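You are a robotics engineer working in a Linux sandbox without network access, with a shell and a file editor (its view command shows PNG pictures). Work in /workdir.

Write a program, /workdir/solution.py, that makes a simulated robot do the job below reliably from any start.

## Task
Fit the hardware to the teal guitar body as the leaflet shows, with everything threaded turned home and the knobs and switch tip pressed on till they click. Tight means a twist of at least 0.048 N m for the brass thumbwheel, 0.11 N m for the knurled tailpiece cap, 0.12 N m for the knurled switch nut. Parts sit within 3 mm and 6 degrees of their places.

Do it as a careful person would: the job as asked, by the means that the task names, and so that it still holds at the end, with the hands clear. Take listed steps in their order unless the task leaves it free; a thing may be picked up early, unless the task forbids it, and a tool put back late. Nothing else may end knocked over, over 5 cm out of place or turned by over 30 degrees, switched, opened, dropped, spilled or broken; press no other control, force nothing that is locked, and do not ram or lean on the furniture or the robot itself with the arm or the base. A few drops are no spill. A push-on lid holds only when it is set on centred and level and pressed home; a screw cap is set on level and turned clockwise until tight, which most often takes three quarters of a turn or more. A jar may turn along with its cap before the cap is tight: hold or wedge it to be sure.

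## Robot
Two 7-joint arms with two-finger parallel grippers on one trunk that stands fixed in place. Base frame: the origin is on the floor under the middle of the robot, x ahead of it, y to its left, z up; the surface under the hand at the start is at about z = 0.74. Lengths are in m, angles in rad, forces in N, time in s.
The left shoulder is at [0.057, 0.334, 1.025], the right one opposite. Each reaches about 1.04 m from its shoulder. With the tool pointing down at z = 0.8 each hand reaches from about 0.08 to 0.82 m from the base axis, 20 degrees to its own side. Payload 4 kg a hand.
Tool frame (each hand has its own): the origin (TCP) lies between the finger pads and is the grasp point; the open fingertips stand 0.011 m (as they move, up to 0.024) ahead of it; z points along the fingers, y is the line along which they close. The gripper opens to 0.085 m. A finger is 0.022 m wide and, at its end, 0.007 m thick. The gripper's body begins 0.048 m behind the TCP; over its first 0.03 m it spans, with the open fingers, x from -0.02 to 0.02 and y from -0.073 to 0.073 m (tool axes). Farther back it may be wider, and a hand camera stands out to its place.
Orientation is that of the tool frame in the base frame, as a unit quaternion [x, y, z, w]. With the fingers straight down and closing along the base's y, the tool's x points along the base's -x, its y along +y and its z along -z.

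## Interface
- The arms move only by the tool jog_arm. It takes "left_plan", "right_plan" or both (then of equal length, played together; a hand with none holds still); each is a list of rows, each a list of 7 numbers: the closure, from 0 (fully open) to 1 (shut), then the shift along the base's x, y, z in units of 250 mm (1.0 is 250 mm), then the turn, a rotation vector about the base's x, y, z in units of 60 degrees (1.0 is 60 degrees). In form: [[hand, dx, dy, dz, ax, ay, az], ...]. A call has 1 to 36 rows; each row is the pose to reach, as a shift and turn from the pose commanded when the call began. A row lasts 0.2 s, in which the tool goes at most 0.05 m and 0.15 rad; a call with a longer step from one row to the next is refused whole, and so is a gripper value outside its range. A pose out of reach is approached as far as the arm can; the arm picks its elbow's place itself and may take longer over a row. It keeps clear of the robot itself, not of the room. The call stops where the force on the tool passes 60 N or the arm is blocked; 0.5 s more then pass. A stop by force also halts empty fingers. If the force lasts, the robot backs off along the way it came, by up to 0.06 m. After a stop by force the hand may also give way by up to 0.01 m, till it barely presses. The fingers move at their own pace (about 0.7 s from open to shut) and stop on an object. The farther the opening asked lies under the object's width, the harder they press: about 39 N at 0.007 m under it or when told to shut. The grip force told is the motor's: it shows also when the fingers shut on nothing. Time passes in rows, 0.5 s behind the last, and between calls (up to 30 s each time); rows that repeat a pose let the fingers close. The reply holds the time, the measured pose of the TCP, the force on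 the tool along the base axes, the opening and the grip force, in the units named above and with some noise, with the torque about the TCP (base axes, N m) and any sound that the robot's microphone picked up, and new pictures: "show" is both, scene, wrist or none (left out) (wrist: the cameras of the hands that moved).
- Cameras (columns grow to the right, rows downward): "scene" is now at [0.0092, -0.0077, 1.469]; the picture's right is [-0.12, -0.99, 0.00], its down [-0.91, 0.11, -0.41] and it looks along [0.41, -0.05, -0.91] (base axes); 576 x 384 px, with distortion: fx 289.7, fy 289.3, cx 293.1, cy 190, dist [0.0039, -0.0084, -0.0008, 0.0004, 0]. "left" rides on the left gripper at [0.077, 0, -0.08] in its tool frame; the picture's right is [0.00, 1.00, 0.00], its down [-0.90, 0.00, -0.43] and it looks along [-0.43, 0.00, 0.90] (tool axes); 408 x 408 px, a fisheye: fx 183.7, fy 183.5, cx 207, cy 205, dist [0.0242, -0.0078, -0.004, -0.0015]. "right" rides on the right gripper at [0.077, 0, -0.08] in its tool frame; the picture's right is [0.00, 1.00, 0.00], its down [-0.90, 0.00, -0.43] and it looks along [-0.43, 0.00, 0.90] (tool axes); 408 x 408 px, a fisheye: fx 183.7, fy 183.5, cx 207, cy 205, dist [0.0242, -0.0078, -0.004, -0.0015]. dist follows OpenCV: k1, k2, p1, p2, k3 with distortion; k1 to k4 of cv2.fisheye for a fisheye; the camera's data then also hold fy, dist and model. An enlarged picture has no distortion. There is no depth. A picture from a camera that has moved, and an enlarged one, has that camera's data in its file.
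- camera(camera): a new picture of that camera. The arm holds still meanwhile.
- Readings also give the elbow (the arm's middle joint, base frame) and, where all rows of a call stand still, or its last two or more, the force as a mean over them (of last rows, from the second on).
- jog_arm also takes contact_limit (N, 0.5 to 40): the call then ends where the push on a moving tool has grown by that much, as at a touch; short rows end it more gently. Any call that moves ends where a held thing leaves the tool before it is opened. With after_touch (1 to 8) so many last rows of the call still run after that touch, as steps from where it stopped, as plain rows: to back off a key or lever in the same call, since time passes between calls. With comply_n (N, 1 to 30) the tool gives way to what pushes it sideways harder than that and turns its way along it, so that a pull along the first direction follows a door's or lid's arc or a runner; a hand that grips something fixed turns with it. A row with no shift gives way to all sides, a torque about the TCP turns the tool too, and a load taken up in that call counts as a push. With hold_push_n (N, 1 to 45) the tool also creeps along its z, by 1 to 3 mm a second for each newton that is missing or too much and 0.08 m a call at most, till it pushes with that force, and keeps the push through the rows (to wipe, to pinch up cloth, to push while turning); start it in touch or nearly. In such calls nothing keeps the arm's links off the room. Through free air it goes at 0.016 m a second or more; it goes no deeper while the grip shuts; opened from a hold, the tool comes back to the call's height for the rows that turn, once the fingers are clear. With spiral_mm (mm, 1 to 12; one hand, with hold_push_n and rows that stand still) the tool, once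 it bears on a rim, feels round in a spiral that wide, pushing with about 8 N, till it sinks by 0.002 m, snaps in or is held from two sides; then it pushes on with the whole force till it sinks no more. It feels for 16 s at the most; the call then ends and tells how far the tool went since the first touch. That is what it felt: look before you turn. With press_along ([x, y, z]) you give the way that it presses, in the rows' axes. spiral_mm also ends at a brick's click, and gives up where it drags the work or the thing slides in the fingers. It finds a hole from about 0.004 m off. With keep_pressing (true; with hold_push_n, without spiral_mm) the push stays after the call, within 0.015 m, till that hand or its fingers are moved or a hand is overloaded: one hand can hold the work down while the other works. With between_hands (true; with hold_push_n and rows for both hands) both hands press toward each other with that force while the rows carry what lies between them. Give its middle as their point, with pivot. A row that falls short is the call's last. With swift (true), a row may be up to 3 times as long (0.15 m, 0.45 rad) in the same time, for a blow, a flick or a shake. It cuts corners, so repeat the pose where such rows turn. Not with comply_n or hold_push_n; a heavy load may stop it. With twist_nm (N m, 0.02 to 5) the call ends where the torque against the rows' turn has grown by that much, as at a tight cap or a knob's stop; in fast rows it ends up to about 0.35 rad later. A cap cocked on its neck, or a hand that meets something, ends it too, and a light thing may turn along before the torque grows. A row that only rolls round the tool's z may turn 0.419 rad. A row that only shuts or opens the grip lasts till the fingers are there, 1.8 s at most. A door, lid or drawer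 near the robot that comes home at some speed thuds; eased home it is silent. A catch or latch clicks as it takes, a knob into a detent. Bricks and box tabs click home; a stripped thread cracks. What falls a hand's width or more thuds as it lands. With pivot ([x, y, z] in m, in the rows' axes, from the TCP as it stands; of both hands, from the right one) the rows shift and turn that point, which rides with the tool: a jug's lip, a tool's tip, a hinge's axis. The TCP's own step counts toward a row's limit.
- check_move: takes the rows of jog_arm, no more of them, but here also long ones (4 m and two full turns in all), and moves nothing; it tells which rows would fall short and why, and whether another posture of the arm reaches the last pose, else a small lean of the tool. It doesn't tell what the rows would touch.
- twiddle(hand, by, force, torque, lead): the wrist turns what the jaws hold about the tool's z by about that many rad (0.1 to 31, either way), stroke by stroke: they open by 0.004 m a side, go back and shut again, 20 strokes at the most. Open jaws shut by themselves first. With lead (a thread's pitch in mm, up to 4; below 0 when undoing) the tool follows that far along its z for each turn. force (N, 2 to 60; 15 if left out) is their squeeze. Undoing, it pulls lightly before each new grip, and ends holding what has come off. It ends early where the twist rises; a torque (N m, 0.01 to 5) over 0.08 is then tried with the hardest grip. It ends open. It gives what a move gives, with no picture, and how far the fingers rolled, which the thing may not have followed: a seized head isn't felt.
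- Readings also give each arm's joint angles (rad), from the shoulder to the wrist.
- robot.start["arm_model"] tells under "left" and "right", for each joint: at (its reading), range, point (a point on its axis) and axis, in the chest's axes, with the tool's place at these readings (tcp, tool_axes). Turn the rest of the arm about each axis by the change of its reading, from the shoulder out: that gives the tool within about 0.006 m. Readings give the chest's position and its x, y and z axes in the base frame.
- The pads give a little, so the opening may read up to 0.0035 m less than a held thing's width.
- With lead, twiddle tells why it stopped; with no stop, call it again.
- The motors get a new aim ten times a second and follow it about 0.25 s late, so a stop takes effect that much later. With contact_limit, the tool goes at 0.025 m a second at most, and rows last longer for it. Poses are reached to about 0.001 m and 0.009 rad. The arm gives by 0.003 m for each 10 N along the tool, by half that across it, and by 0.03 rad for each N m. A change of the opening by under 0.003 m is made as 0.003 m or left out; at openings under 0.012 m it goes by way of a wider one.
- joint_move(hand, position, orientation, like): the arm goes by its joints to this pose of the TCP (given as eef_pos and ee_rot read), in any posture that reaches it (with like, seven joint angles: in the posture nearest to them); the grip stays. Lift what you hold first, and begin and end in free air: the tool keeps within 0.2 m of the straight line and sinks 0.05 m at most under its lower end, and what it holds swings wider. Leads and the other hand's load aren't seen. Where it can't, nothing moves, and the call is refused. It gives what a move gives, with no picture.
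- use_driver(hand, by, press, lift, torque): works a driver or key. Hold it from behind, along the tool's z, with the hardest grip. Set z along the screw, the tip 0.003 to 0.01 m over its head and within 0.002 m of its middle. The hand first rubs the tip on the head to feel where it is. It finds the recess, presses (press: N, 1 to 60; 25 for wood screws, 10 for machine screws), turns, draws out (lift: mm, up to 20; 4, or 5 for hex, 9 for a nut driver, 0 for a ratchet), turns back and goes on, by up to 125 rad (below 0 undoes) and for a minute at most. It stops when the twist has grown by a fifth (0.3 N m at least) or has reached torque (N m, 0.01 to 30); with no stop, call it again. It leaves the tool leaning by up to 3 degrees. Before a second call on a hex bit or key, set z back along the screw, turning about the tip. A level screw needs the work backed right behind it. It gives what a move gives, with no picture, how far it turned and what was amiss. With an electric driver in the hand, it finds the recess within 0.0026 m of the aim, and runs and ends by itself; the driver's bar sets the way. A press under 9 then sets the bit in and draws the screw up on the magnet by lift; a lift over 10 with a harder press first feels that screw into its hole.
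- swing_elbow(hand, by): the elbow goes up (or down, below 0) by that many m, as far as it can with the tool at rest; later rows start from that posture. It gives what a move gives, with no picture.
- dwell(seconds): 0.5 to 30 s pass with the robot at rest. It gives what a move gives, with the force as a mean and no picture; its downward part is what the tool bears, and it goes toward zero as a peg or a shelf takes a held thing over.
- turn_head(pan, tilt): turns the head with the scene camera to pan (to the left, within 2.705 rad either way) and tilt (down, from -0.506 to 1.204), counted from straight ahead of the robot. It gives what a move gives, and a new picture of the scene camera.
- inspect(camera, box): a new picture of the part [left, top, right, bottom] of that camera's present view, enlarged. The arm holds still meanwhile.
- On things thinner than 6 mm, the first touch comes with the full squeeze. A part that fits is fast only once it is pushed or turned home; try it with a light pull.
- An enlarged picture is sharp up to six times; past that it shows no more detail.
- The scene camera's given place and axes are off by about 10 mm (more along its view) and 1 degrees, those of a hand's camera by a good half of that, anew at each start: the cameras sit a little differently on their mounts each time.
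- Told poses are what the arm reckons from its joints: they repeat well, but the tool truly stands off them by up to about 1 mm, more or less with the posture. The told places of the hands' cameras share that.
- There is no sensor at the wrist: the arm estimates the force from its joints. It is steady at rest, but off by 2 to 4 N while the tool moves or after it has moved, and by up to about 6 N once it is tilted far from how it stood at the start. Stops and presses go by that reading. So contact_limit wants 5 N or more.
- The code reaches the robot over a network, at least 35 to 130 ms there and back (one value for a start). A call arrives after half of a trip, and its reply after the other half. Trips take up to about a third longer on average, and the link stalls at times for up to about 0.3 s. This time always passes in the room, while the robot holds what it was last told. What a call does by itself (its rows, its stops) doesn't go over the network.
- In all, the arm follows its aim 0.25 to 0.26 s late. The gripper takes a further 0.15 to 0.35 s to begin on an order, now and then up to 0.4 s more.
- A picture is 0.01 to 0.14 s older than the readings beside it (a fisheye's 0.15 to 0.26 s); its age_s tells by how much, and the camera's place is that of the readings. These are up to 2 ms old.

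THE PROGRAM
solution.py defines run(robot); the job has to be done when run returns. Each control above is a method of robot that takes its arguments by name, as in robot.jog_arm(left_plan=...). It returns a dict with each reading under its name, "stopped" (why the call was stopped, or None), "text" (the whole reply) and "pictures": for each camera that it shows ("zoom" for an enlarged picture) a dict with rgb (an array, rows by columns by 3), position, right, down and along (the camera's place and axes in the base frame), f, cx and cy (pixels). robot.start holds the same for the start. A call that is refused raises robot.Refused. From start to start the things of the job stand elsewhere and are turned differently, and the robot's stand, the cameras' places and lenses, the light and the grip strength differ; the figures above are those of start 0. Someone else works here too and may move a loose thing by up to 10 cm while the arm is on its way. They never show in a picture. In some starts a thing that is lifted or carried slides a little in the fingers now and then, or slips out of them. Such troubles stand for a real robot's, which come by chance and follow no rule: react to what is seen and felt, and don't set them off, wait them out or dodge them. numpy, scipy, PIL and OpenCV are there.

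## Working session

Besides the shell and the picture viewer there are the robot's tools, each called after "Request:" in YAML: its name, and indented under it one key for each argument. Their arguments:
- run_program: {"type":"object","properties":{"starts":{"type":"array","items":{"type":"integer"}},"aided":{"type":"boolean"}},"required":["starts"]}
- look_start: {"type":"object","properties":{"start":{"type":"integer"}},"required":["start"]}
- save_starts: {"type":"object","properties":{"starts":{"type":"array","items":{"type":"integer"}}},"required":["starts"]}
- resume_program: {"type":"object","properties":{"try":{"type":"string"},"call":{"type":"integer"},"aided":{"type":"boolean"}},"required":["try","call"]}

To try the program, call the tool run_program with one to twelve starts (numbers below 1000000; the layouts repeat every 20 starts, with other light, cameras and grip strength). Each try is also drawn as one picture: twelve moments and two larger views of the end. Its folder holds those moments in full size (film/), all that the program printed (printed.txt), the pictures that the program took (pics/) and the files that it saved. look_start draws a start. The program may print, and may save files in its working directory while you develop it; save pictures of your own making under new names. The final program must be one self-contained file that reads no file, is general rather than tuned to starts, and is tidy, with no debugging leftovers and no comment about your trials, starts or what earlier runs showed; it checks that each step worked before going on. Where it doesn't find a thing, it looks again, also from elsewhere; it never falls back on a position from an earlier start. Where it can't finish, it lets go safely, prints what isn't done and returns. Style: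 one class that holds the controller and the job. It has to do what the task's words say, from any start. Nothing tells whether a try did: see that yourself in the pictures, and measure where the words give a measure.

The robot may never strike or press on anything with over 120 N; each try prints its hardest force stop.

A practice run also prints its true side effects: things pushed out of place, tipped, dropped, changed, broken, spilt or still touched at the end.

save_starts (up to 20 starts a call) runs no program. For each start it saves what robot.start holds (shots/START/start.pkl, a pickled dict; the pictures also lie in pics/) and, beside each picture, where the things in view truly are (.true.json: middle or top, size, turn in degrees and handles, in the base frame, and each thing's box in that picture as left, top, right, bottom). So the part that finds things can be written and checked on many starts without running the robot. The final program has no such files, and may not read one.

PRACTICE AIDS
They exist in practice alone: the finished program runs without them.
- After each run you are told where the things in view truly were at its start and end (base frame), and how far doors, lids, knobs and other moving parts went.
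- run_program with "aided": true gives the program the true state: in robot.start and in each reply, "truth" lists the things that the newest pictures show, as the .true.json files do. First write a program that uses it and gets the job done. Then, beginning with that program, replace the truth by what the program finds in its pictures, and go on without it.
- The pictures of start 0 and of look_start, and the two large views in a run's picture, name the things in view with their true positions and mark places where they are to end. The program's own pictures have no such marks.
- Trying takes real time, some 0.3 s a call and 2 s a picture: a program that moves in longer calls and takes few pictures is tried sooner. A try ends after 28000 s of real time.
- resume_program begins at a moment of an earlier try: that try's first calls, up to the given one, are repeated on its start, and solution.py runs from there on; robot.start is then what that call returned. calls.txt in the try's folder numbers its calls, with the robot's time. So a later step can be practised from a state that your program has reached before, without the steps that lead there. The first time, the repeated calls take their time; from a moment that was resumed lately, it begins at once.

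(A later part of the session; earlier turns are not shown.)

```bash
cd /workdir; cat src/fit.py src/find.py
```

```text
# ---------------------------------------------------------------- fitting models to pictures
#
# A sighting holds a view, edge samples of a model, and the chain of poses that carries the samples into the
# camera's frame. A link of the chain is a fixed pose or the name of one that is sought.

def chained(chain, sought):
    T = np.eye(4)
    for link in chain:
        T = T @ (sought[link] if isinstance(link, str) else link)
    return T


def behind_boxes(boxes, eye, points):
    ray = points - eye
    ray = np.where(np.abs(ray) < 1e-9, 1e-9, ray)[:, None]
    a, b = (boxes[:, 0] - eye) / ray, (boxes[:, 1] - eye) / ray
    enter, leave = np.minimum(a, b).max(axis=2), np.maximum(a, b).min(axis=2)
    return ((enter < leave) & (enter < 0.995) & (leave > 0)).any(axis=1)


def sight(view, solids, T, chain=("thing",), step=1.5, others=()):
    """The edges of solids at pose T that this view can show, as a sighting of the poses in `chain`."""
    eye = apply(inverse(T), view.camera[:3, 3])
    points, tangents = all_edges(solids, eye, step)
    keep = in_frame(view.lens, project(view.lens, apply(inverse(view.camera) @ T, points)), -30)
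    points, tangents = points[keep], tangents[keep]
    keep = ~hidden(solids, points, eye)
    for other, at in others:
        M = inverse(at) @ T
        keep &= ~hidden(other, apply(M, points), apply(M, eye), margin=0.3)
    M = inverse(view.tool) @ T
    keep &= ~behind_boxes(gripper_boxes(view.width), apply(M, eye), apply(M, points))
    return Record(view=view, points=points[keep], tangents=tangents[keep], chain=[inverse(view.camera), *chain])


def image_edges(view, M, points, tangents):
    """The samples in the camera's frame, their pixels, the edges' normals there, and which of them can be used."""
    seen = apply(M, points)
    pixels = project(view.lens, seen)
    run = project(view.lens, seen + 0.1 * tangents @ M[:3, :3].T) - pixels
    length = np.linalg.norm(run, axis=1)
    usable = in_frame(view.lens, pixels, 4) & (seen[:, 2] > 20)
    usable &= length > 0.03 * view.lens.fx / np.linalg.norm(seen, axis=1)
    return seen, pixels, run[:, ::-1] * (1, -1) / np.maximum(length, 1e-9)[:, None], usable


def edge_terms(sighting, M, reach):
    """For each usable sample: where it is, how its pixel follows it, how far off its edge lies, and a weight."""
    view = sighting.view
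    seen, pixels, normals, usable = image_edges(view, M, sighting.points, sighting.tangents)
    if usable.sum() < 3:
        return None
    seen, pixels, normals = seen[usable], pixels[usable], normals[usable]
    slope = np.column_stack([((project(view.lens, seen + d) - pixels) * normals).sum(axis=1) / 0.01 for d in 0.01 * np.eye(3)])
    scale = np.linalg.norm(slope, axis=1)
    span = np.maximum(reach * scale, 1.5)
    strength, offset = edge_strength(view, pixels, normals, int(min(np.median(span), 40)) + 1)
    best = np.arange(len(seen)), (strength ** 2 * np.exp(-0.5 * (offset / (0.6 * span[:, None])) ** 2)).argmax(axis=1)
    miss, strength = offset[best], strength[best]
    return Record(seen=seen, slope=slope, miss=miss, usable=usable,
                  weight=strength ** 2 / (1 + (miss / (0.35 * span)) ** 2) ** 2,
                  support=np.minimum(1.25 * strength, 1) * np.exp(-0.5 * (miss / np.maximum(0.4 * scale, 1.0)) ** 2))


def adjust(sightings, sought, priors, reaches):
    """Moves the sought poses till the models' edges lie on those in the pictures, looking less far each round.

    `priors` gives for each of them a pose and its spread along and about that pose's own axes.
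    """
    sought = dict(sought)
    column = {name: slice(6 * i, 6 * i + 6) for i, name in enumerate(priors)}
    for reach in reaches:
        A, b = np.zeros((6 * len(priors),) * 2), np.zeros(6 * len(priors))
        for name, (centre, spread) in priors.items():
            stiffness = np.diag(1 / np.square(spread)) if np.ndim(spread) == 1 else spread
            A[column[name], column[name]] += stiffness
            b[column[name]] += stiffness @ twist_of(inverse(sought[name]) @ centre)
        for s in sightings:
            terms = edge_terms(s, chained(s.chain, sought), reach)
            if terms is None:
                continue
            J = np.zeros((len(terms.miss), len(b)))
            for i, link in enumerate(s.chain):
                if isinstance(link, str) and link in column:
                    M = chained(s.chain[:i + 1], sought)
                    slope = terms.slope @ M[:3, :3]
                    J[:, column[link]] = np.c_[slope, np.cross(apply(inverse(M), terms.seen), slope)]
            weight = terms.weight / max(1.0, reach ** 2)
            A += J.T @ (J * weight[:, None])
            b += J.T @ (weight * terms.miss)
        step = np.linalg.solve(A, b)
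        for name in priors:
            sought[name] = sought[name] @ pose(step[column[name]][:3], step[column[name]][3:])
    return sought


def support(sightings, sought):
    """The share of the models' edges that the pictures bear out."""
    terms = [edge_terms(s, chained(s.chain, sought), 0.6) for s in sightings]
    found = [t.support for t in terms if t is not None]
    return float(np.concatenate(found).sum() / max(sum(map(len, found)), 20)) if found else 0.0


def edge_field(view, angle, tolerance):
    """How strongly each pixel has an edge with its normal at `angle` within `tolerance` pixels."""
    if not hasattr(view, "field"):
        gx, gy = (cv2.Sobel(view.image, cv2.CV_32F, *d) / 8 for d in ((1, 0), (0, 1)))
        c, s = (cv2.GaussianBlur(v.sum(axis=2), (0, 0), 1.0) for v in (gx * gx - gy * gy, 2 * gx * gy))
        power = np.hypot(c, s) + 1e-6
        level = np.sqrt(power)
        ridge = level > 0.8 * cv2.dilate(level, np.ones((3, 3), np.uint8))
        clear = np.maximum(level - 0.8 * view.grain - 0.5, 0) * ridge
        view.field = c / power, s / power, clear / (clear + 1.5 + view.grain)
    c, s, clear = view.field
    field = clear * np.clip(2.2 * (c * math.cos(2 * angle) + s * math.sin(2 * angle)) - 1.0, 0, 1)
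    size = 2 * max(int(round(tolerance)), 1) + 1
    field = cv2.dilate(field.astype(np.float32), cv2.getStructuringElement(cv2.MORPH_ELLIPSE, (size, size)))
    return cv2.blur(field, (size // 2 * 2 - 1,) * 2)


def best_move(sightings, sought, name, turns, shifts, tolerance):
    """Tries every turn with every shift on one sought pose, in its own axes, and gives the best."""
    scores = np.zeros((len(turns), len(shifts)))
    for s in sightings:
        distance = np.linalg.norm(apply(chained(s.chain, sought), s.points), axis=1).mean() if len(s.points) else 1e9
        fields = np.stack([edge_field(s.view, k * math.pi / 8, tolerance * s.view.lens.fx / distance) for k in range(8)])
        lead = chained(s.chain[:[isinstance(link, str) and link == name for link in s.chain].index(True) + 1], sought)
        for i, turn in enumerate(turns):
            M = chained(s.chain, {**sought, name: sought[name] @ turn})
            seen, _, normals, _ = image_edges(s.view, M, s.points, s.tangents)
            bins = np.round(np.arctan2(normals[:, 1], normals[:, 0]) * 8 / math.pi).astype(int) % 8
            pixels = project(s.view.lens, (seen + (shifts @ lead[:3, :3].T)[:, None]).astype(np.float32))
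            u, v = np.clip(np.round(pixels), 0, np.array(s.view.lens.size) - 1).astype(int).transpose(2, 0, 1)
            scores[i] += (fields[bins, v, u] * in_frame(s.view.lens, pixels)).sum(axis=1)
    i, j = np.unravel_index(scores.argmax(), scores.shape)
    return sought[name] @ shift(*shifts[j]) @ turns[i]


def lattice(x, y, z, step):
    axes = [step * np.arange(-int(n / step), int(n / step) + 1) for n in (x, y, z)]
    return np.stack(np.meshgrid(*axes), axis=-1).reshape(-1, 3)




# ---------------------------------------------------------------- searching the bench
#
# A chart lays pictures from several places flat on the bench. An edge at some height falls on the same spot
# from all of them only in the chart's layer for that height.

MARGIN = 60


def chart_of(views, low, high, level):
    low, size = np.floor(low) - MARGIN, np.ceil(np.subtract(high, low)).astype(int) + 2 * MARGIN
    x, y = np.meshgrid(*(low[i] + np.arange(2 * size[i], dtype=np.float32) / 2 for i in (0, 1)), indexing="ij")
    ground, stations = np.dstack([x, y, np.full_like(x, level)]), {}
    for view in views:
        M = inverse(view.camera)
        rows, columns = np.nonzero(in_frame(view.lens, project(view.lens, apply(M, ground[::16, ::16]))))
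        if not len(rows):
            continue
        part = tuple(slice(max(16 * v.min() - 16, 0), 16 * v.max() + 32) for v in (rows, columns))
        pixels = project(view.lens, apply(M, ground[part]))
        flat, seen = Record(image=sample(view.image, pixels), grain=view.grain), in_frame(view.lens, pixels, 4)
        fields = stations.setdefault(view.stop, (view.camera[:3, 3], np.zeros((8, *size), np.float32)))[1]
        for k in range(8):
            field = (edge_field(flat, -k * math.pi / 8, 2) * seen)[::2, ::2]
            kept = fields[k, part[0].start // 2:, part[1].start // 2:][:field.shape[0], :field.shape[1]]
            np.maximum(kept, field, out=kept)
    for _, fields in stations.values():
        fields -= 0.6 * np.stack([cv2.GaussianBlur(f, (0, 0), 4) for f in fields])
    return Record(low=low, size=size, level=level, stations=list(stations.values()), layers={})


def layer(chart, z):
    if z not in chart.layers:
        total = np.zeros((8, *chart.size), np.float32)
        for eye, fields in chart.stations:
            scale = (eye[2] - chart.level) / (eye[2] - z)
            x, y = (eye[:2] - chart.low) * (1 - scale)
            for k in range(8):
                total[k] += cv2.warpAffine(fields[k], np.array([[scale, 0, y], [0, scale, x]]), tuple(chart.size[::-1]),
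                                           flags=cv2.INTER_LINEAR | cv2.WARP_INVERSE_MAP)
        chart.layers[z] = (total * (120 / len(chart.stations))).astype(np.int8)
    return chart.layers[z]


def match(chart, points, tangents, margin):
    """For each spot of the chart, how well it shows these edges when they are shifted there."""
    rows, columns = chart.size - 2 * margin
    total = np.zeros((rows, columns), np.int16)
    bins = np.round(np.arctan2(tangents[:, 1], tangents[:, 0]) * 8 / math.pi).astype(int) % 8
    for (i, j), z, k in zip(np.round(points[:, :2]).astype(int) + margin, np.round(points[:, 2] / 2) * 2, bins):
        total += layer(chart, z)[k, i:i + rows, j:j + columns]
    return total * np.float32(1 / (120 * len(points)))


def best_matches(chart, points, tangents, turns, count, apart, margin=np.array([MARGIN, MARGIN])):
    best, which = np.full(chart.size - 2 * margin, -1, np.float32), np.zeros(chart.size - 2 * margin, int)
    for n, M in enumerate(turns):
        score = match(chart, apply(M, points), tangents @ M[:3, :3].T, margin)
        np.putmask(which, score > best, n)
        np.maximum(best, score, out=best)
    found = []
    for _ in range(count):
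        i, j = np.unravel_index(best.argmax(), best.shape)
        found.append(shift(*(chart.low + margin + (i, j))) @ turns[which[i, j]])
        cv2.circle(best, (int(j), int(i)), int(apart), -1, -1)
    return found


def middle_of(kind, T):
    return apply(T, (0, 0, kind.height / 2))


def outline_of_solids(solids, T):
    return apply(T, np.vstack([rim_samples(s, k, 3.0)[0] for s in solids if not s.hollow for k in range(len(s.z))]))


def outline_of(kind, T):
    """Points on a part's outer edges."""
    if not hasattr(kind, "outline"):
        kind.outline = outline_of_solids(kind.solids, np.eye(4))
    return apply(T, kind.outline)


def filling_of(kind, T):
    """Points all through a part."""
    points = lattice(*kind.half, kind.height / 2, min(kind.half[1] / 7, kind.height / 4)) + (0, 0, kind.height / 2)
    return apply(T, points[inside(kind.solids, points, -0.7)][::3])


def tilt_of(T):
    return math.acos(min(1.0, max(-1.0, T[2, 2])))


def resting(kind, tilt):
    """A part tipped about its length, with its middle over the origin and its lowest point at height 0."""
    T = spin(x=math.radians(tilt)) @ shift(z=-kind.height / 2)
    return shift(z=-outline_of(kind, T)[:, 2].min()) @ T


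def seen_from_above(kind, T, count=56):
    """The nearly level edges that a part shows from above."""
    eye = apply(inverse(T), (0, 0, 2000))
    points, tangents = all_edges(kind.solids, eye, 1.0)
    keep = ~hidden(kind.solids, points, eye, -0.4) & (np.abs(tangents @ T[2, :3]) < 0.6)
    pick = np.unique(np.linspace(0, keep.sum() - 1, count).astype(int))
    return apply(T, points[keep][pick]), tangents[keep][pick] @ T[:3, :3].T


def candidates(chart, kind, tilt, floors, count):
    """The likeliest places for a kind of part in one way of resting."""
    rest = resting(kind, tilt)
    points, tangents = seen_from_above(kind, rest)
    span = 180 if not kind.round else 360 if tilt % 180 else 1
    turns = [shift(z=z) @ spin(z=a) for z in floors for a in np.radians(np.arange(0, span, 15 if kind.round else 3))]
    return [T @ rest for T in best_matches(chart, points, tangents, turns, count, max(kind.half[1], 6))]


def showing(views, kind, T):
    """From each place, the view that shows a part best, and another if it is cut off in that."""
    points, ranked = outline_of(kind, T), {}
    for view in views:
        seen = apply(inverse(view.camera), points)
        share, sharpness = in_frame(view.lens, project(view.lens, seen)).mean(), view.lens.fx / max(seen[0, 2], 1)
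        if share > 0.2 and sharpness > 0.7:
            ranked.setdefault(view.stop, []).append((share * sharpness, share, view))
    ranked = [sorted(some, key=lambda entry: -entry[0]) for some in ranked.values()]
    return [entry[2] for some in ranked for entry in some[:1 if some[0][1] > 0.85 else 2]]


def fit_part(kind, T, views, level=False, reaches=(3, 2.2, 1.5, 1, 0.7), others=()):
    """A part's pose fitted to views from where it is roughly known, and how well they bear it out."""
    centre = shift(*middle_of(kind, T))
    link, found = inverse(centre) @ T, {"thing": centre}
    spread = np.array([4, 4, 1, 3e-4, 3e-4, 0.1] if level else [4, 4, 4, 0.2, 0.2, 0.1])
    stiffness = np.diag(spread ** -2.0)
    if kind.round:
        stiffness[3:, 3:] += 1e6 * np.outer(T[:3, 2], T[:3, 2])
    for some in (reaches[:2], reaches[2:]):
        seen = [sight(view, kind.solids, found["thing"] @ link, ("thing", link), 1.2 if kind.round else 2.5, others)
                for view in views]
        found = adjust(seen, found, {"thing": (centre, stiffness)}, some)
    return found["thing"] @ link, support(seen, found)


def colour_of(kind, T, views):
    """A part's red, green and blue in the view that shows it with the least glare."""
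    points, colours = filling_of(kind, T), [np.full(3, 255.0)]
    for view in views:
        pixels = project(view.lens, apply(inverse(view.camera), points))
        if in_frame(view.lens, pixels).mean() > 0.2:
            colours.append(np.median(sample(view.image, pixels[in_frame(view.lens, pixels)]), axis=0))
    return min(colours, key=sum) + 1


def off_colour(kind, colour):
    """From 0 if a colour suits a kind of part, to 1 if it can't be one."""
    (low, high), value = np.array(TONES[kind.tone]).T, np.array([colour[0] / 250, *(colour[1:] / colour[0])])
    return float(min(np.maximum(np.maximum(low - value, value - high), 0).sum() / 0.15, 1))


def lying_level(kind, T, tilt, floor):
    """The pose nearest to T in which a part rests squarely on a floor."""
    way = heading(T[:3, 2]) + math.pi / 2 if 0 < tilt < 180 else heading(T[:3, 0])
    return shift(*middle_of(kind, T)[:2], floor) @ spin(z=way) @ resting(kind, tilt)


def settle(kind, T, views, floors, others=()):
    """Fits a part from each way in which it may be resting near T: the best pose and its support."""
    tilt = min(kind.rests, key=lambda rest: abs(rest - math.degrees(tilt_of(T))))
    tries = [(T, False)] + [(lying_level(kind, T, tilt, floor), True) for floor in floors if tilt != TIPPED]
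    if not kind.round:
        middle = shift(*middle_of(kind, T)[:2], floors[0] + kind.height / 2 + 5)
        flat = inverse(middle) @ lying_level(kind, T, tilt, floors[0] + 5)
        tries += [(middle @ spin(0.15 * math.cos(a), 0.15 * math.sin(a)) @ flat, False) for a in np.arange(8) * math.pi / 4]
    fits = [(*fit_part(kind, start, views, level, others=others), level) for start, level in tries]
    return max(fits, key=lambda fit: fit[1] + 0.04 * fit[2])[:2]


def overlap(a, b):
    """Whether two parts cover some of the same bench."""
    hulls = [cv2.convexHull(np.float32(outline_of(p.kind, p.pose)[:, :2])) for p in (a, b)]
    return cv2.intersectConvexConvex(*hulls)[0] > 0.2 * min(map(cv2.contourArea, hulls))


def floors_for(kind, floors):
    """The heights at which a kind of part may rest: the flat ones come on little stands."""
    return floors + [floors[0] + BOARD_HEIGHT + STAND_HEIGHT] * (kind.height < 7)


def find_parts(chart, views, wanted, floors, possible):
    """Picks out the wanted kinds of part in a chart, where it is `possible` for them to be."""
    pool = []
    for kind in {kind.name: kind for kind in wanted}.values():
        levels = floors_for(kind, floors) + [floors[0] + 4] * (not kind.round)
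        for tilt in kind.rests:
            for T in candidates(chart, kind, tilt, levels, 10 if kind.round else 5):
                part, near = Record(kind=kind, pose=T, levels=levels, settled=False), showing(views, kind, T)
                if near and off_colour(kind, colour_of(kind, T, near)) < 1:
                    part.pose, part.support = fit_part(kind, T, near)
                    part.doubt = (0.4 * off_colour(kind, colour_of(kind, part.pose, near))
                                  + 0.04 * (tilt > 0) + 0.12 * (tilt == 180) - kind.bonus)
                    pool.append(part)
    found, wanted = [], [kind.name for kind in wanted]
    while pool:
        part = max(pool, key=lambda p: p.support - p.doubt + 0.15 * (not p.settled))
        if not part.settled:
            part.pose, part.support = settle(part.kind, part.pose, showing(views, part.kind, part.pose), part.levels)
            part.settled = True
            continue
        if part.support - part.doubt < 0.38:
            break
        pool = [p for p in pool if p is not part]
        if possible(part.kind, part.pose):
            found.append(part)
            wanted.remove(part.kind.name)
            pool = [p for p in pool if p.kind.name in wanted and not overlap(p, part)]
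    return found


def find_board(chart, views, table):
    points, tangents = rim_samples(BOARD[0], 1, 6.0)
    turns = [shift(z=table) @ spin(z=a) for a in np.radians(np.arange(-7, 7.1, 0.7))]
    T = best_matches(chart, points, tangents, turns, 1, 1, np.array([176, 124]))[0]
    seen = [sight(view, BOARD, T, step=4.0) for view in views]
    found = adjust(seen, {"thing": T}, {"thing": (T, [4, 4, 2, 1e-5, 1e-5, 0.02])}, (2, 1.5, 1, 0.7))
    return found["thing"], support(seen, found)


def prism(points, berth=0.0):
    return cv2.convexHull(np.float32(points[:, :2]))[:, 0], points[:, 2].max(), berth


def find_leaflet(view, body, table):
    """The wedge that the leaflet stands on, as a flight of prisms."""
    T = shift(body[0, 3] + 215, body[1, 3], table)
    seen = [sight(view, LEAFLET, T @ LEAFLET_LEAN, ("stand", LEAFLET_LEAN), 8.0)]
    turns = [spin(z=a) for a in np.radians(np.arange(-18, 18.1, 1))]
    T = best_move(seen, {"stand": T}, "stand", turns, lattice(80, 120, 0, 4.0), 3.0)
    T = adjust(seen, {"stand": T}, {"stand": (T, [5, 5, 2, 1e-4, 1e-4, 0.03])}, (6, 4, 3, 2))["stand"]
    return [prism(apply(T, [(x, y, z + 24) for x in (0.577 * z, 180) for y in (-211, 211)]), 5.0) for z in range(0, 265, 24)]


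def find_rag(views, low, high, table):
    """The outline of the red rag, if the views show it within a rectangle."""
    x, y = np.meshgrid(np.arange(low[0], high[0], 4.0), np.arange(low[1], high[1], 4.0), indexing="ij")
    ground, red = np.dstack([x, y, np.full(x.shape, table + 10)]), np.zeros(x.shape, bool)
    for view in views:
        pixels = project(view.lens, apply(inverse(view.camera), ground))
        r, g, b = (sample(view.image, pixels) + 3).transpose(2, 0, 1)
        red |= (r > 1.6 * g) & (g < 1.35 * b) & in_frame(view.lens, pixels)
    red = cv2.morphologyEx(np.uint8(red), cv2.MORPH_OPEN, np.ones((6, 6), np.uint8)) > 0
    return [prism(ground[red] + UP * RAG_HEIGHT)] if red.any() else []
```

```bash
cd /workdir; cat src/motion.py
```

```text
# ---------------------------------------------------------------- the arms and their holds

HANDS = ("left", "right")
SIDE = {"left": 1, "right": -1}
SHOULDER = {"left": np.array([57.0, 334.0, 1025.0]), "right": np.array([57.0, -334.0, 1025.0])}
UPPER_ARM, FOREARM, WRIST = 421.0, 314.0, 309.0
DOWN = spin(x=math.pi)
FULL_OPEN = 85.0
CAMERA_MOUNT = shift(77, 0, -80) @ spin(y=-0.4451) @ spin(z=math.pi / 2)


def upright(p, yaw=0.0, lean=0.0):
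    """The tool pointing down at p, its camera toward `yaw`; a lean above 0 brings the camera lower."""
    return placed(spin(z=yaw) @ spin(y=lean) @ DOWN, p)


def split_yaw(T):
    """A tool's yaw, and the turn that then tips it from straight down."""
    q = Rotation.from_matrix((T @ DOWN)[:3, :3]).as_quat()
    yaw = wrap(2 * math.atan2(q[2], q[3]))
    return yaw, turn_of(spin(z=-yaw) @ T @ DOWN)


def easy_yaw(hand, p):
    """The yaw that leaves the wrist's last joint in the middle of its range."""
    return heading(p - SHOULDER[hand]) - 0.3 * SIDE[hand]


def to_wrist(hand, T):
    return T[:3, 3] - WRIST * T[:3, 2] - SHOULDER[hand]


def within_reach(hand, T, stretch):
    """T, drawn in toward the shoulder till the arm is stretched no farther than that."""
    reach = to_wrist(hand, T)
    level = math.sqrt(max(stretch ** 2 - reach[2] ** 2, 0))
    return shift(*(reach[:2] * min(level / norm(reach[:2]) - 1, 0))) @ T


def strain(hand, T):
    """How awkward a pose of the tool is for the arm."""
    reach = to_wrist(hand, T)
    stretch = norm(reach)
    if not 260 < stretch < 726:
        return math.inf
    out = reach / stretch
    over = UP - out * out[2]
    cos = (stretch ** 2 + FOREARM ** 2 - UPPER_ARM ** 2) / (2 * stretch * FOREARM)
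    forearm = (cos * out - math.sqrt(1 - cos ** 2) * over / norm(over)) @ T[:3, :3]
    bend, wound = math.acos(np.clip(forearm[2], -1, 1)), abs(wrap(heading(forearm) + 0.3 * SIDE[hand]))
    return (0.3 * max(stretch - 700, 0) + 0.05 * max(340 - stretch, 0) + 0.3 * wound + 8 * max(wound - 2.2, 0)
            + 12 * max(0.5 - bend, bend - 1.8, 0))


def righted(kind, T, up=UP):
    """The pose of a part that is the same upside down, taken with its top toward `up`."""
    return T @ shift(z=kind.height) @ spin(x=math.pi) if kind.flips and T[:3, 2] @ up < 0 else T


def landing(kind, in_hand, width):
    """How best to lean a hand that sets a part down: the way up in the tool's frame, the tilt left, and a cost."""
    axis = in_hand[:3, 2]
    slant, way = math.acos(np.clip(-axis[2], -1, 1)), heading(axis)
    leans = np.linspace(0, min(slant, np.interp(math.cos(way), (-0.9, -0.3, 0.3, 0.9), (0.52, 0.95, 0.95, 1.19))), 18)
    ups = np.c_[np.sin(leans) * math.cos(way), np.sin(leans) * math.sin(way), -np.cos(leans)]
    corners = gripper_boxes(width + 3)[:, list(np.ndindex(2, 2, 2)), np.arange(3)].reshape(-1, 3)
    falls = np.maximum((outline_of(kind, in_hand) @ ups.T).min(axis=0) - (corners @ ups.T).min(axis=0) + 0.5, 0)
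    tilts = np.degrees(slant - leans)
    costs = np.where(tilts <= kind.rights, 3 * tilts / kind.rights, 14 + np.abs(tilts - 90) / 8) + 1.5 * leans + 1.2 * falls
    best = costs.argmin()
    return Record(up=ups[best], tilt=tilts[best], fall=falls[best], cost=costs[best])


def faces_of(kind):
    """The pairs of walls that the pads can take: the turn that faces them, their span, half sizes and middle height."""
    (a, b), rise, middle = kind.half, (kind.wall[1] - kind.wall[0]) / 2, sum(kind.wall) / 2
    if kind.round:
        return [(spin(z=t), kind.span, (0, rise), middle) for t in np.arange(24) * math.pi / 12]
    faces = [(spin(z=t), kind.span, (a, rise), middle) for t in (0, math.pi)]
    faces += [(spin(x=t), kind.height - 0.3, (a, b), kind.height / 2) for t in (math.pi / 2, -math.pi / 2)]
    return faces + [(spin(z=t), 2 * a - 0.4, (b, rise), middle) for t in (math.pi / 2, -math.pi / 2) if a < 36]


def grasps_of(kind, T):
    """The ways to take a part from above, with their costs; a `direct` one lets it go straight to its place."""
    grasps = []
    for (face, span, halves, middle), quarter, pitch in itertools.product(faces_of(kind), range(4), (0, 12, -12, 24, -24, 36, -36)):
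        base, lean = shift(z=middle) @ face @ spin(y=quarter * math.pi / 2), spin(y=math.radians(pitch))
        finger = lean @ shift(z=tip_reach(span)) @ DOWN
        across, deep = halves[::-1] if quarter % 2 else halves
        rise = (T @ base @ finger)[2, :3]
        if rise[2] > -0.75 or (quarter and abs(rise[1]) > (0.15 if kind.round else 0.5)):
            continue
        direct, best = base[2, 2] > 0.9 and abs(pitch) <= 24, kind.bite if base[2, 2] > 0.9 else 8
        cost = 12 * abs(rise[1]) * kind.round + 2 * max(-rise[0], 0) + abs(pitch) / (5 if direct else 24) + 2.5 * (span > 60)
        for along in (x for x in (0, 4, -4, 7, -7, 16, -16) if abs(x) <= across + 7):
            for bite in [best] + [b for b in (9, 7, 5, 4, 3, 2.2, 1.6) if b < best - 0.5]:
                hold = base @ shift(along, 0, deep - bite) @ finger
                price = cost + abs(along) / 8 + 0.5 * max(abs(along) - across, 0) + 0.3 * (best - bite) + 8 / bite - 8 / best
                price += 0 if direct else 10 + landing(kind, inverse(hold), span).cost
                grasps += [Record(tool=T @ hold, widths=(span + 2 * gap, span), direct=direct, cost=price + more)
                           for gap, more in ((5, 0), (2.2, 1.5))]
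    return grasps


def between_pads(kind, T):
    """A part's pose in the tool's frame once the pads have squared and centred it."""
    middle, axes = middle_of(kind, T) * (1, 0, 1), T[:3, :3]
    if kind.round:
        turn = np.cross(axes[:, 2], axes[:, 2] * (1, 0, 1))
    else:
        face = axes[:, np.abs(axes[1]).argmax()]
        turn = np.cross(face, (0, np.sign(face[1]), 0))
    return placed(pose(turn=turn) @ T, middle) @ shift(z=-kind.height / 2)


class Setback(Exception):
    """A step didn't come out as it should."""


class GuitarJob:
    """Drives the robot and does the job."""

    def __init__(self, robot):
        self.robot, self.state = robot, robot.start
        self.fisheye = {h: lens_of(robot.start["pictures"][h]) for h in HANDS}
        self.correction = {h: np.eye(4) for h in HANDS}
        self.bias = {h: np.zeros(3) for h in HANDS}
        self.aim = {h: self.tool(h) for h in HANDS}
        self.closure, self.held = dict.fromkeys(HANDS, 0.0), dict.fromkeys(HANDS)
        self.moved_at, self.clicks, self.working = -1.0, 0, set(HANDS)
        self.table = 740.0
        self.body = shift(470, 40, self.table + BODY_HEIGHT)
        self.boards, self.fixtures, self.mirages = {}, [], []
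        self.seats = leaflet_steps()
        self.parts = [Record(kind=seat.kind, pose=None, last_seen=None, in_hand=None, misses=0) for seat in self.seats]

    # ------------------------------------------------------------ moving

    def call(self, name, **arguments):
        try:
            return getattr(self.robot, name)(**arguments)
        except self.robot.Refused as refusal:
            raise Setback(f"the robot refused a call: {refusal}") from refusal

    def act(self, name, **arguments):
        self.state = self.call(name, **arguments)
        self.moved_at = self.state["time"]
        self.clicks += any(line.startswith("heard") and "snap" in line for line in self.state["text"].splitlines())
        self.note_reply(name)
        return self.state["stopped"]

    def rest(self, seconds=0.5):
        self.state = self.call("dwell", seconds=seconds)

    def tool(self, hand):
        T = shift(*(1000 * np.array(self.state[hand + "_eef_pos"]) + self.bias[hand]))
        T[:3, :3] = Rotation.from_quat(self.state[hand + "_ee_rot"]).as_matrix()
        return T

    def width(self, hand):
        return 1000 * self.state[hand + "_width"]

    def jog(self, hand, poses, closures=None, **options):
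        """Plays poses as rows, which count from the pose last aimed at. Tells why it was stopped, if it was."""
        start = self.aim[hand]
        rows = [[closure, *((T[:3, 3] - start[:3, 3]) / 250), *(turn_of(T @ inverse(start)) * 3 / math.pi)]
                for T, closure in zip(poses, closures or [self.closure[hand]] * len(poses))]
        stopped = self.act("jog_arm", **{hand + "_plan": rows}, **options)
        self.aim[hand] = self.tool(hand) if stopped else poses[-1]
        return stopped

    def feel(self, hand, goal, step=2.5):
        """Goes straight toward a pose, slowly, till something pushes back. Tells how far short the tool stays."""
        start = self.aim[hand]
        way = goal[:3, 3] - start[:3, 3]
        count = min(max(math.ceil(norm(way) / step), math.ceil(norm(turn_of(goal @ inverse(start))) / 0.03), 1), 36)
        stopped = self.jog(hand, [between(start, goal, (i + 1) / count) for i in range(count)], contact_limit=6.0)
        short = float((goal[:3, 3] - self.tool(hand)[:3, 3]) @ way / max(norm(way), 1e-6))
        if stopped and "row's line" in stopped:
            self.aim[hand] = between(goal, start, short / max(norm(way), 1e-6))
        return short

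    def path(self, hand, goals, pace):
        """Eased rows through the goals, turning the way round that keeps the wrist off its stops."""
        here = self.aim[hand]
        yaw, tip = split_yaw(here)
        wound = easy_yaw(hand, here[:3, 3]) - SIDE[hand] * self.state[hand + "_joint angles"][6]
        knots = [np.r_[here[:3, 3], wound + wrap(yaw - wound), tip]]
        for T in goals:
            yaw, tip = split_yaw(T)
            centre = knots[-1][3] if abs(wrap(yaw - knots[-1][3])) < 0.15 else easy_yaw(hand, T[:3, 3])
            knots.append(np.r_[T[:3, 3], centre + wrap(yaw - centre), tip])
        knots = np.array(knots)
        steps = np.diff(knots, axis=0)
        turns = np.abs(steps[:, 3]) + np.linalg.norm(steps[:, 4:], axis=1)
        marks = np.r_[0, np.cumsum(np.maximum(np.linalg.norm(steps[:, :3], axis=1) / (47 * pace), turns / 0.14) + 1e-6)]
        count = math.ceil(marks[-1] + 0.9) if marks[-1] > 0.3 else 1
        speeds = np.minimum(1, 0.55 * np.minimum(np.arange(count) + 1, count - np.arange(count)))
        along = np.cumsum(speeds) / speeds.sum() * marks[-1]
        rows = np.column_stack([np.interp(along, marks, column) for column in knots.T])
        return [placed(spin(z=row[3]) @ pose(turn=row[4:]) @ DOWN, row[:3]) for row in rows]

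    def move(self, hand, *goals, pace=1.0):
        """Goes through free air."""
        poses = self.path(hand, goals, pace)
        while poses:
            count = next((i for i, T in enumerate(poses[:36]) if norm(turn_of(T @ inverse(self.aim[hand]))) > 2.8), 36)
            stopped = self.jog(hand, poses[:count])
            if stopped:
                raise Setback(f"the {hand} arm was stopped: {stopped}")
            poses = poses[count:]
        miss = self.tool(hand) @ inverse(self.aim[hand])
        off = norm(self.tool(hand)[:3, 3] - self.aim[hand][:3, 3]) + 100 * norm(turn_of(miss))
        self.aim[hand] = between(self.aim[hand], self.tool(hand), 0.5 if off < 5 else 1)
        if off > 15:
            raise Setback(f"the {hand} arm fell {off:.0f} mm short")

    def open_to(self, hand, width):
        """Sets the opening that the fingers take with the next move."""
        self.closure[hand] = float(np.clip(1 - width / FULL_OPEN, 0, 1))

    def grip(self, hand, width):
        self.open_to(hand, width)
        self.jog(hand, [self.aim[hand]])

    def holding(self, hand):
        part = self.held[hand]
        return part is not None and abs(self.width(hand) - part.span) < 5 and self.state[hand + "_grasp_force"] > 3

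    # ------------------------------------------------------------ keeping clear

    def prisms(self, skip):
        """What stands on the bench: outlines, their heights, and the extra berth that each is given."""
        found = [prism(outline_of_solids(BOARD, T)) for T in self.boards.values()] + self.fixtures
        found.append((apply(self.body, np.c_[OUTLINE, 0 * OUTLINE[:, 0]])[:, :2], self.body[2, 3], 3.0))
        found += [prism(outline_of_solids([s], self.body), 1.5) for s in FITTINGS]
        return found + [prism(outline_of(p.kind, p.pose)) for p in self.parts if p.pose is not None and p is not skip]

    def headroom(self, clouds, margins, skip=None):
        """For each margin, how high each cloud of points stands over whatever is on the bench within it."""
        spots = np.vstack(clouds)[:, :2]
        low, prisms, rooms = spots.min(axis=0), sorted(self.prisms(skip), key=lambda entry: entry[1]), []
        cells = [tuple(np.round(cloud[:, :2] - low).astype(int).T) for cloud in clouds]
        for margin in margins:
            relief = np.full(np.ceil(spots.max(axis=0) - low).astype(int) + 1, self.table, np.float32)
            for outline, top, berth in prisms:
                corners = [np.int32((outline - low)[:, ::-1] * 8)]
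                cv2.fillPoly(relief, corners, float(top), shift=3)
                cv2.polylines(relief, corners, True, float(top), max(int(2 * (margin + berth)), 1), shift=3)
            rooms.append([(cloud[:, 2] - relief[cell]).min() for cloud, cell in zip(clouds, cells)])
        return np.array(rooms)

    def bulk(self, hand):
        """Points on a hand and on what it holds, in the tool's frame."""
        held = self.held[hand]
        if held is None:
            return gripper_skin(FULL_OPEN * (1 - self.closure[hand]))
        return np.vstack([gripper_skin(held.span), outline_of(held.kind, held.in_hand)])

    def raised(self, hand, T, room, margin=8.0):
        """T, or as far above it as gives the hand and its load that much room below."""
        return shift(z=max(room - self.headroom([apply(T, self.bulk(hand))], [margin]).min(), 0)) @ T

    def travel(self, hand, goal):
        """Goes up, across and down to a pose, over all that stands on the way."""
        here, bulk = self.aim[hand], self.bulk(hand)
        floor = max(here[2, 3], goal[2, 3])
        ends = [placed(T, (*T[:2, 3], floor)) for T in (here, goal)]
        clouds = [apply(T, bulk[::3]) for T in ends + self.path(hand, ends, 0.4)[::2] if abs(T[2, 3] - floor) < 1]
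        far = norm(goal[:2, 3] - here[:2, 3]) > 130 or norm(turn_of(goal @ inverse(here))) > 0.2
        rise = max((25 if far else 10) - self.headroom(clouds, [20 if far else 6]).min(), 0)
        self.move(hand, *(within_reach(hand, shift(z=rise) @ T, 730) for T in ends), goal)

    def back_off(self, hand, distance=25.0):
        """Draws the hand back along its fingers, even if it has to be started twice."""
        goal = within_reach(hand, self.aim[hand] @ shift(z=-distance), 730)
        if self.jog(hand, self.path(hand, [goal], 0.25)):
            self.move(hand, goal, pace=0.25)

    def choose(self, hand, options, skip=None):
        """The cheapest of some poses of the tool in which the hand fits among the things, open as wide as each says."""
        for option in options:
            option.cost += strain(hand, option.tool)
        options, best = sorted(options, key=lambda option: option.cost), Record(cost=math.inf)
        skins = {widths: np.vstack([gripper_skin(w) for w in widths]) for widths in {option.widths for option in options}}
        while options and options[0].cost < best.cost:
            some, options = options[:80], options[80:]
            rooms = self.headroom([apply(option.tool, skins[option.widths]) for option in some], (0.5, 1.5, 3, 6), skip)
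            cramp = np.array([[6], [3], [1], [0]]) + np.where(rooms > -1.2, 3 * np.maximum(-rooms, 0), np.inf)
            for option, cost in zip(some, cramp.min(axis=0)):
                option.cost += cost
            best = min([best] + some, key=lambda option: option.cost)
        return best if best.cost < math.inf else None

    def park(self, hand):
        self.travel(hand, upright((380, self.body[1, 3] * 0.5 + SIDE[hand] * 440, self.table + 280)))
        self.working.discard(hand)

    def take_turn(self, hand):
        """Gets the other hand out of the way."""
        for other in self.working - {hand}:
            self.park(other)
        self.working.add(hand)
```

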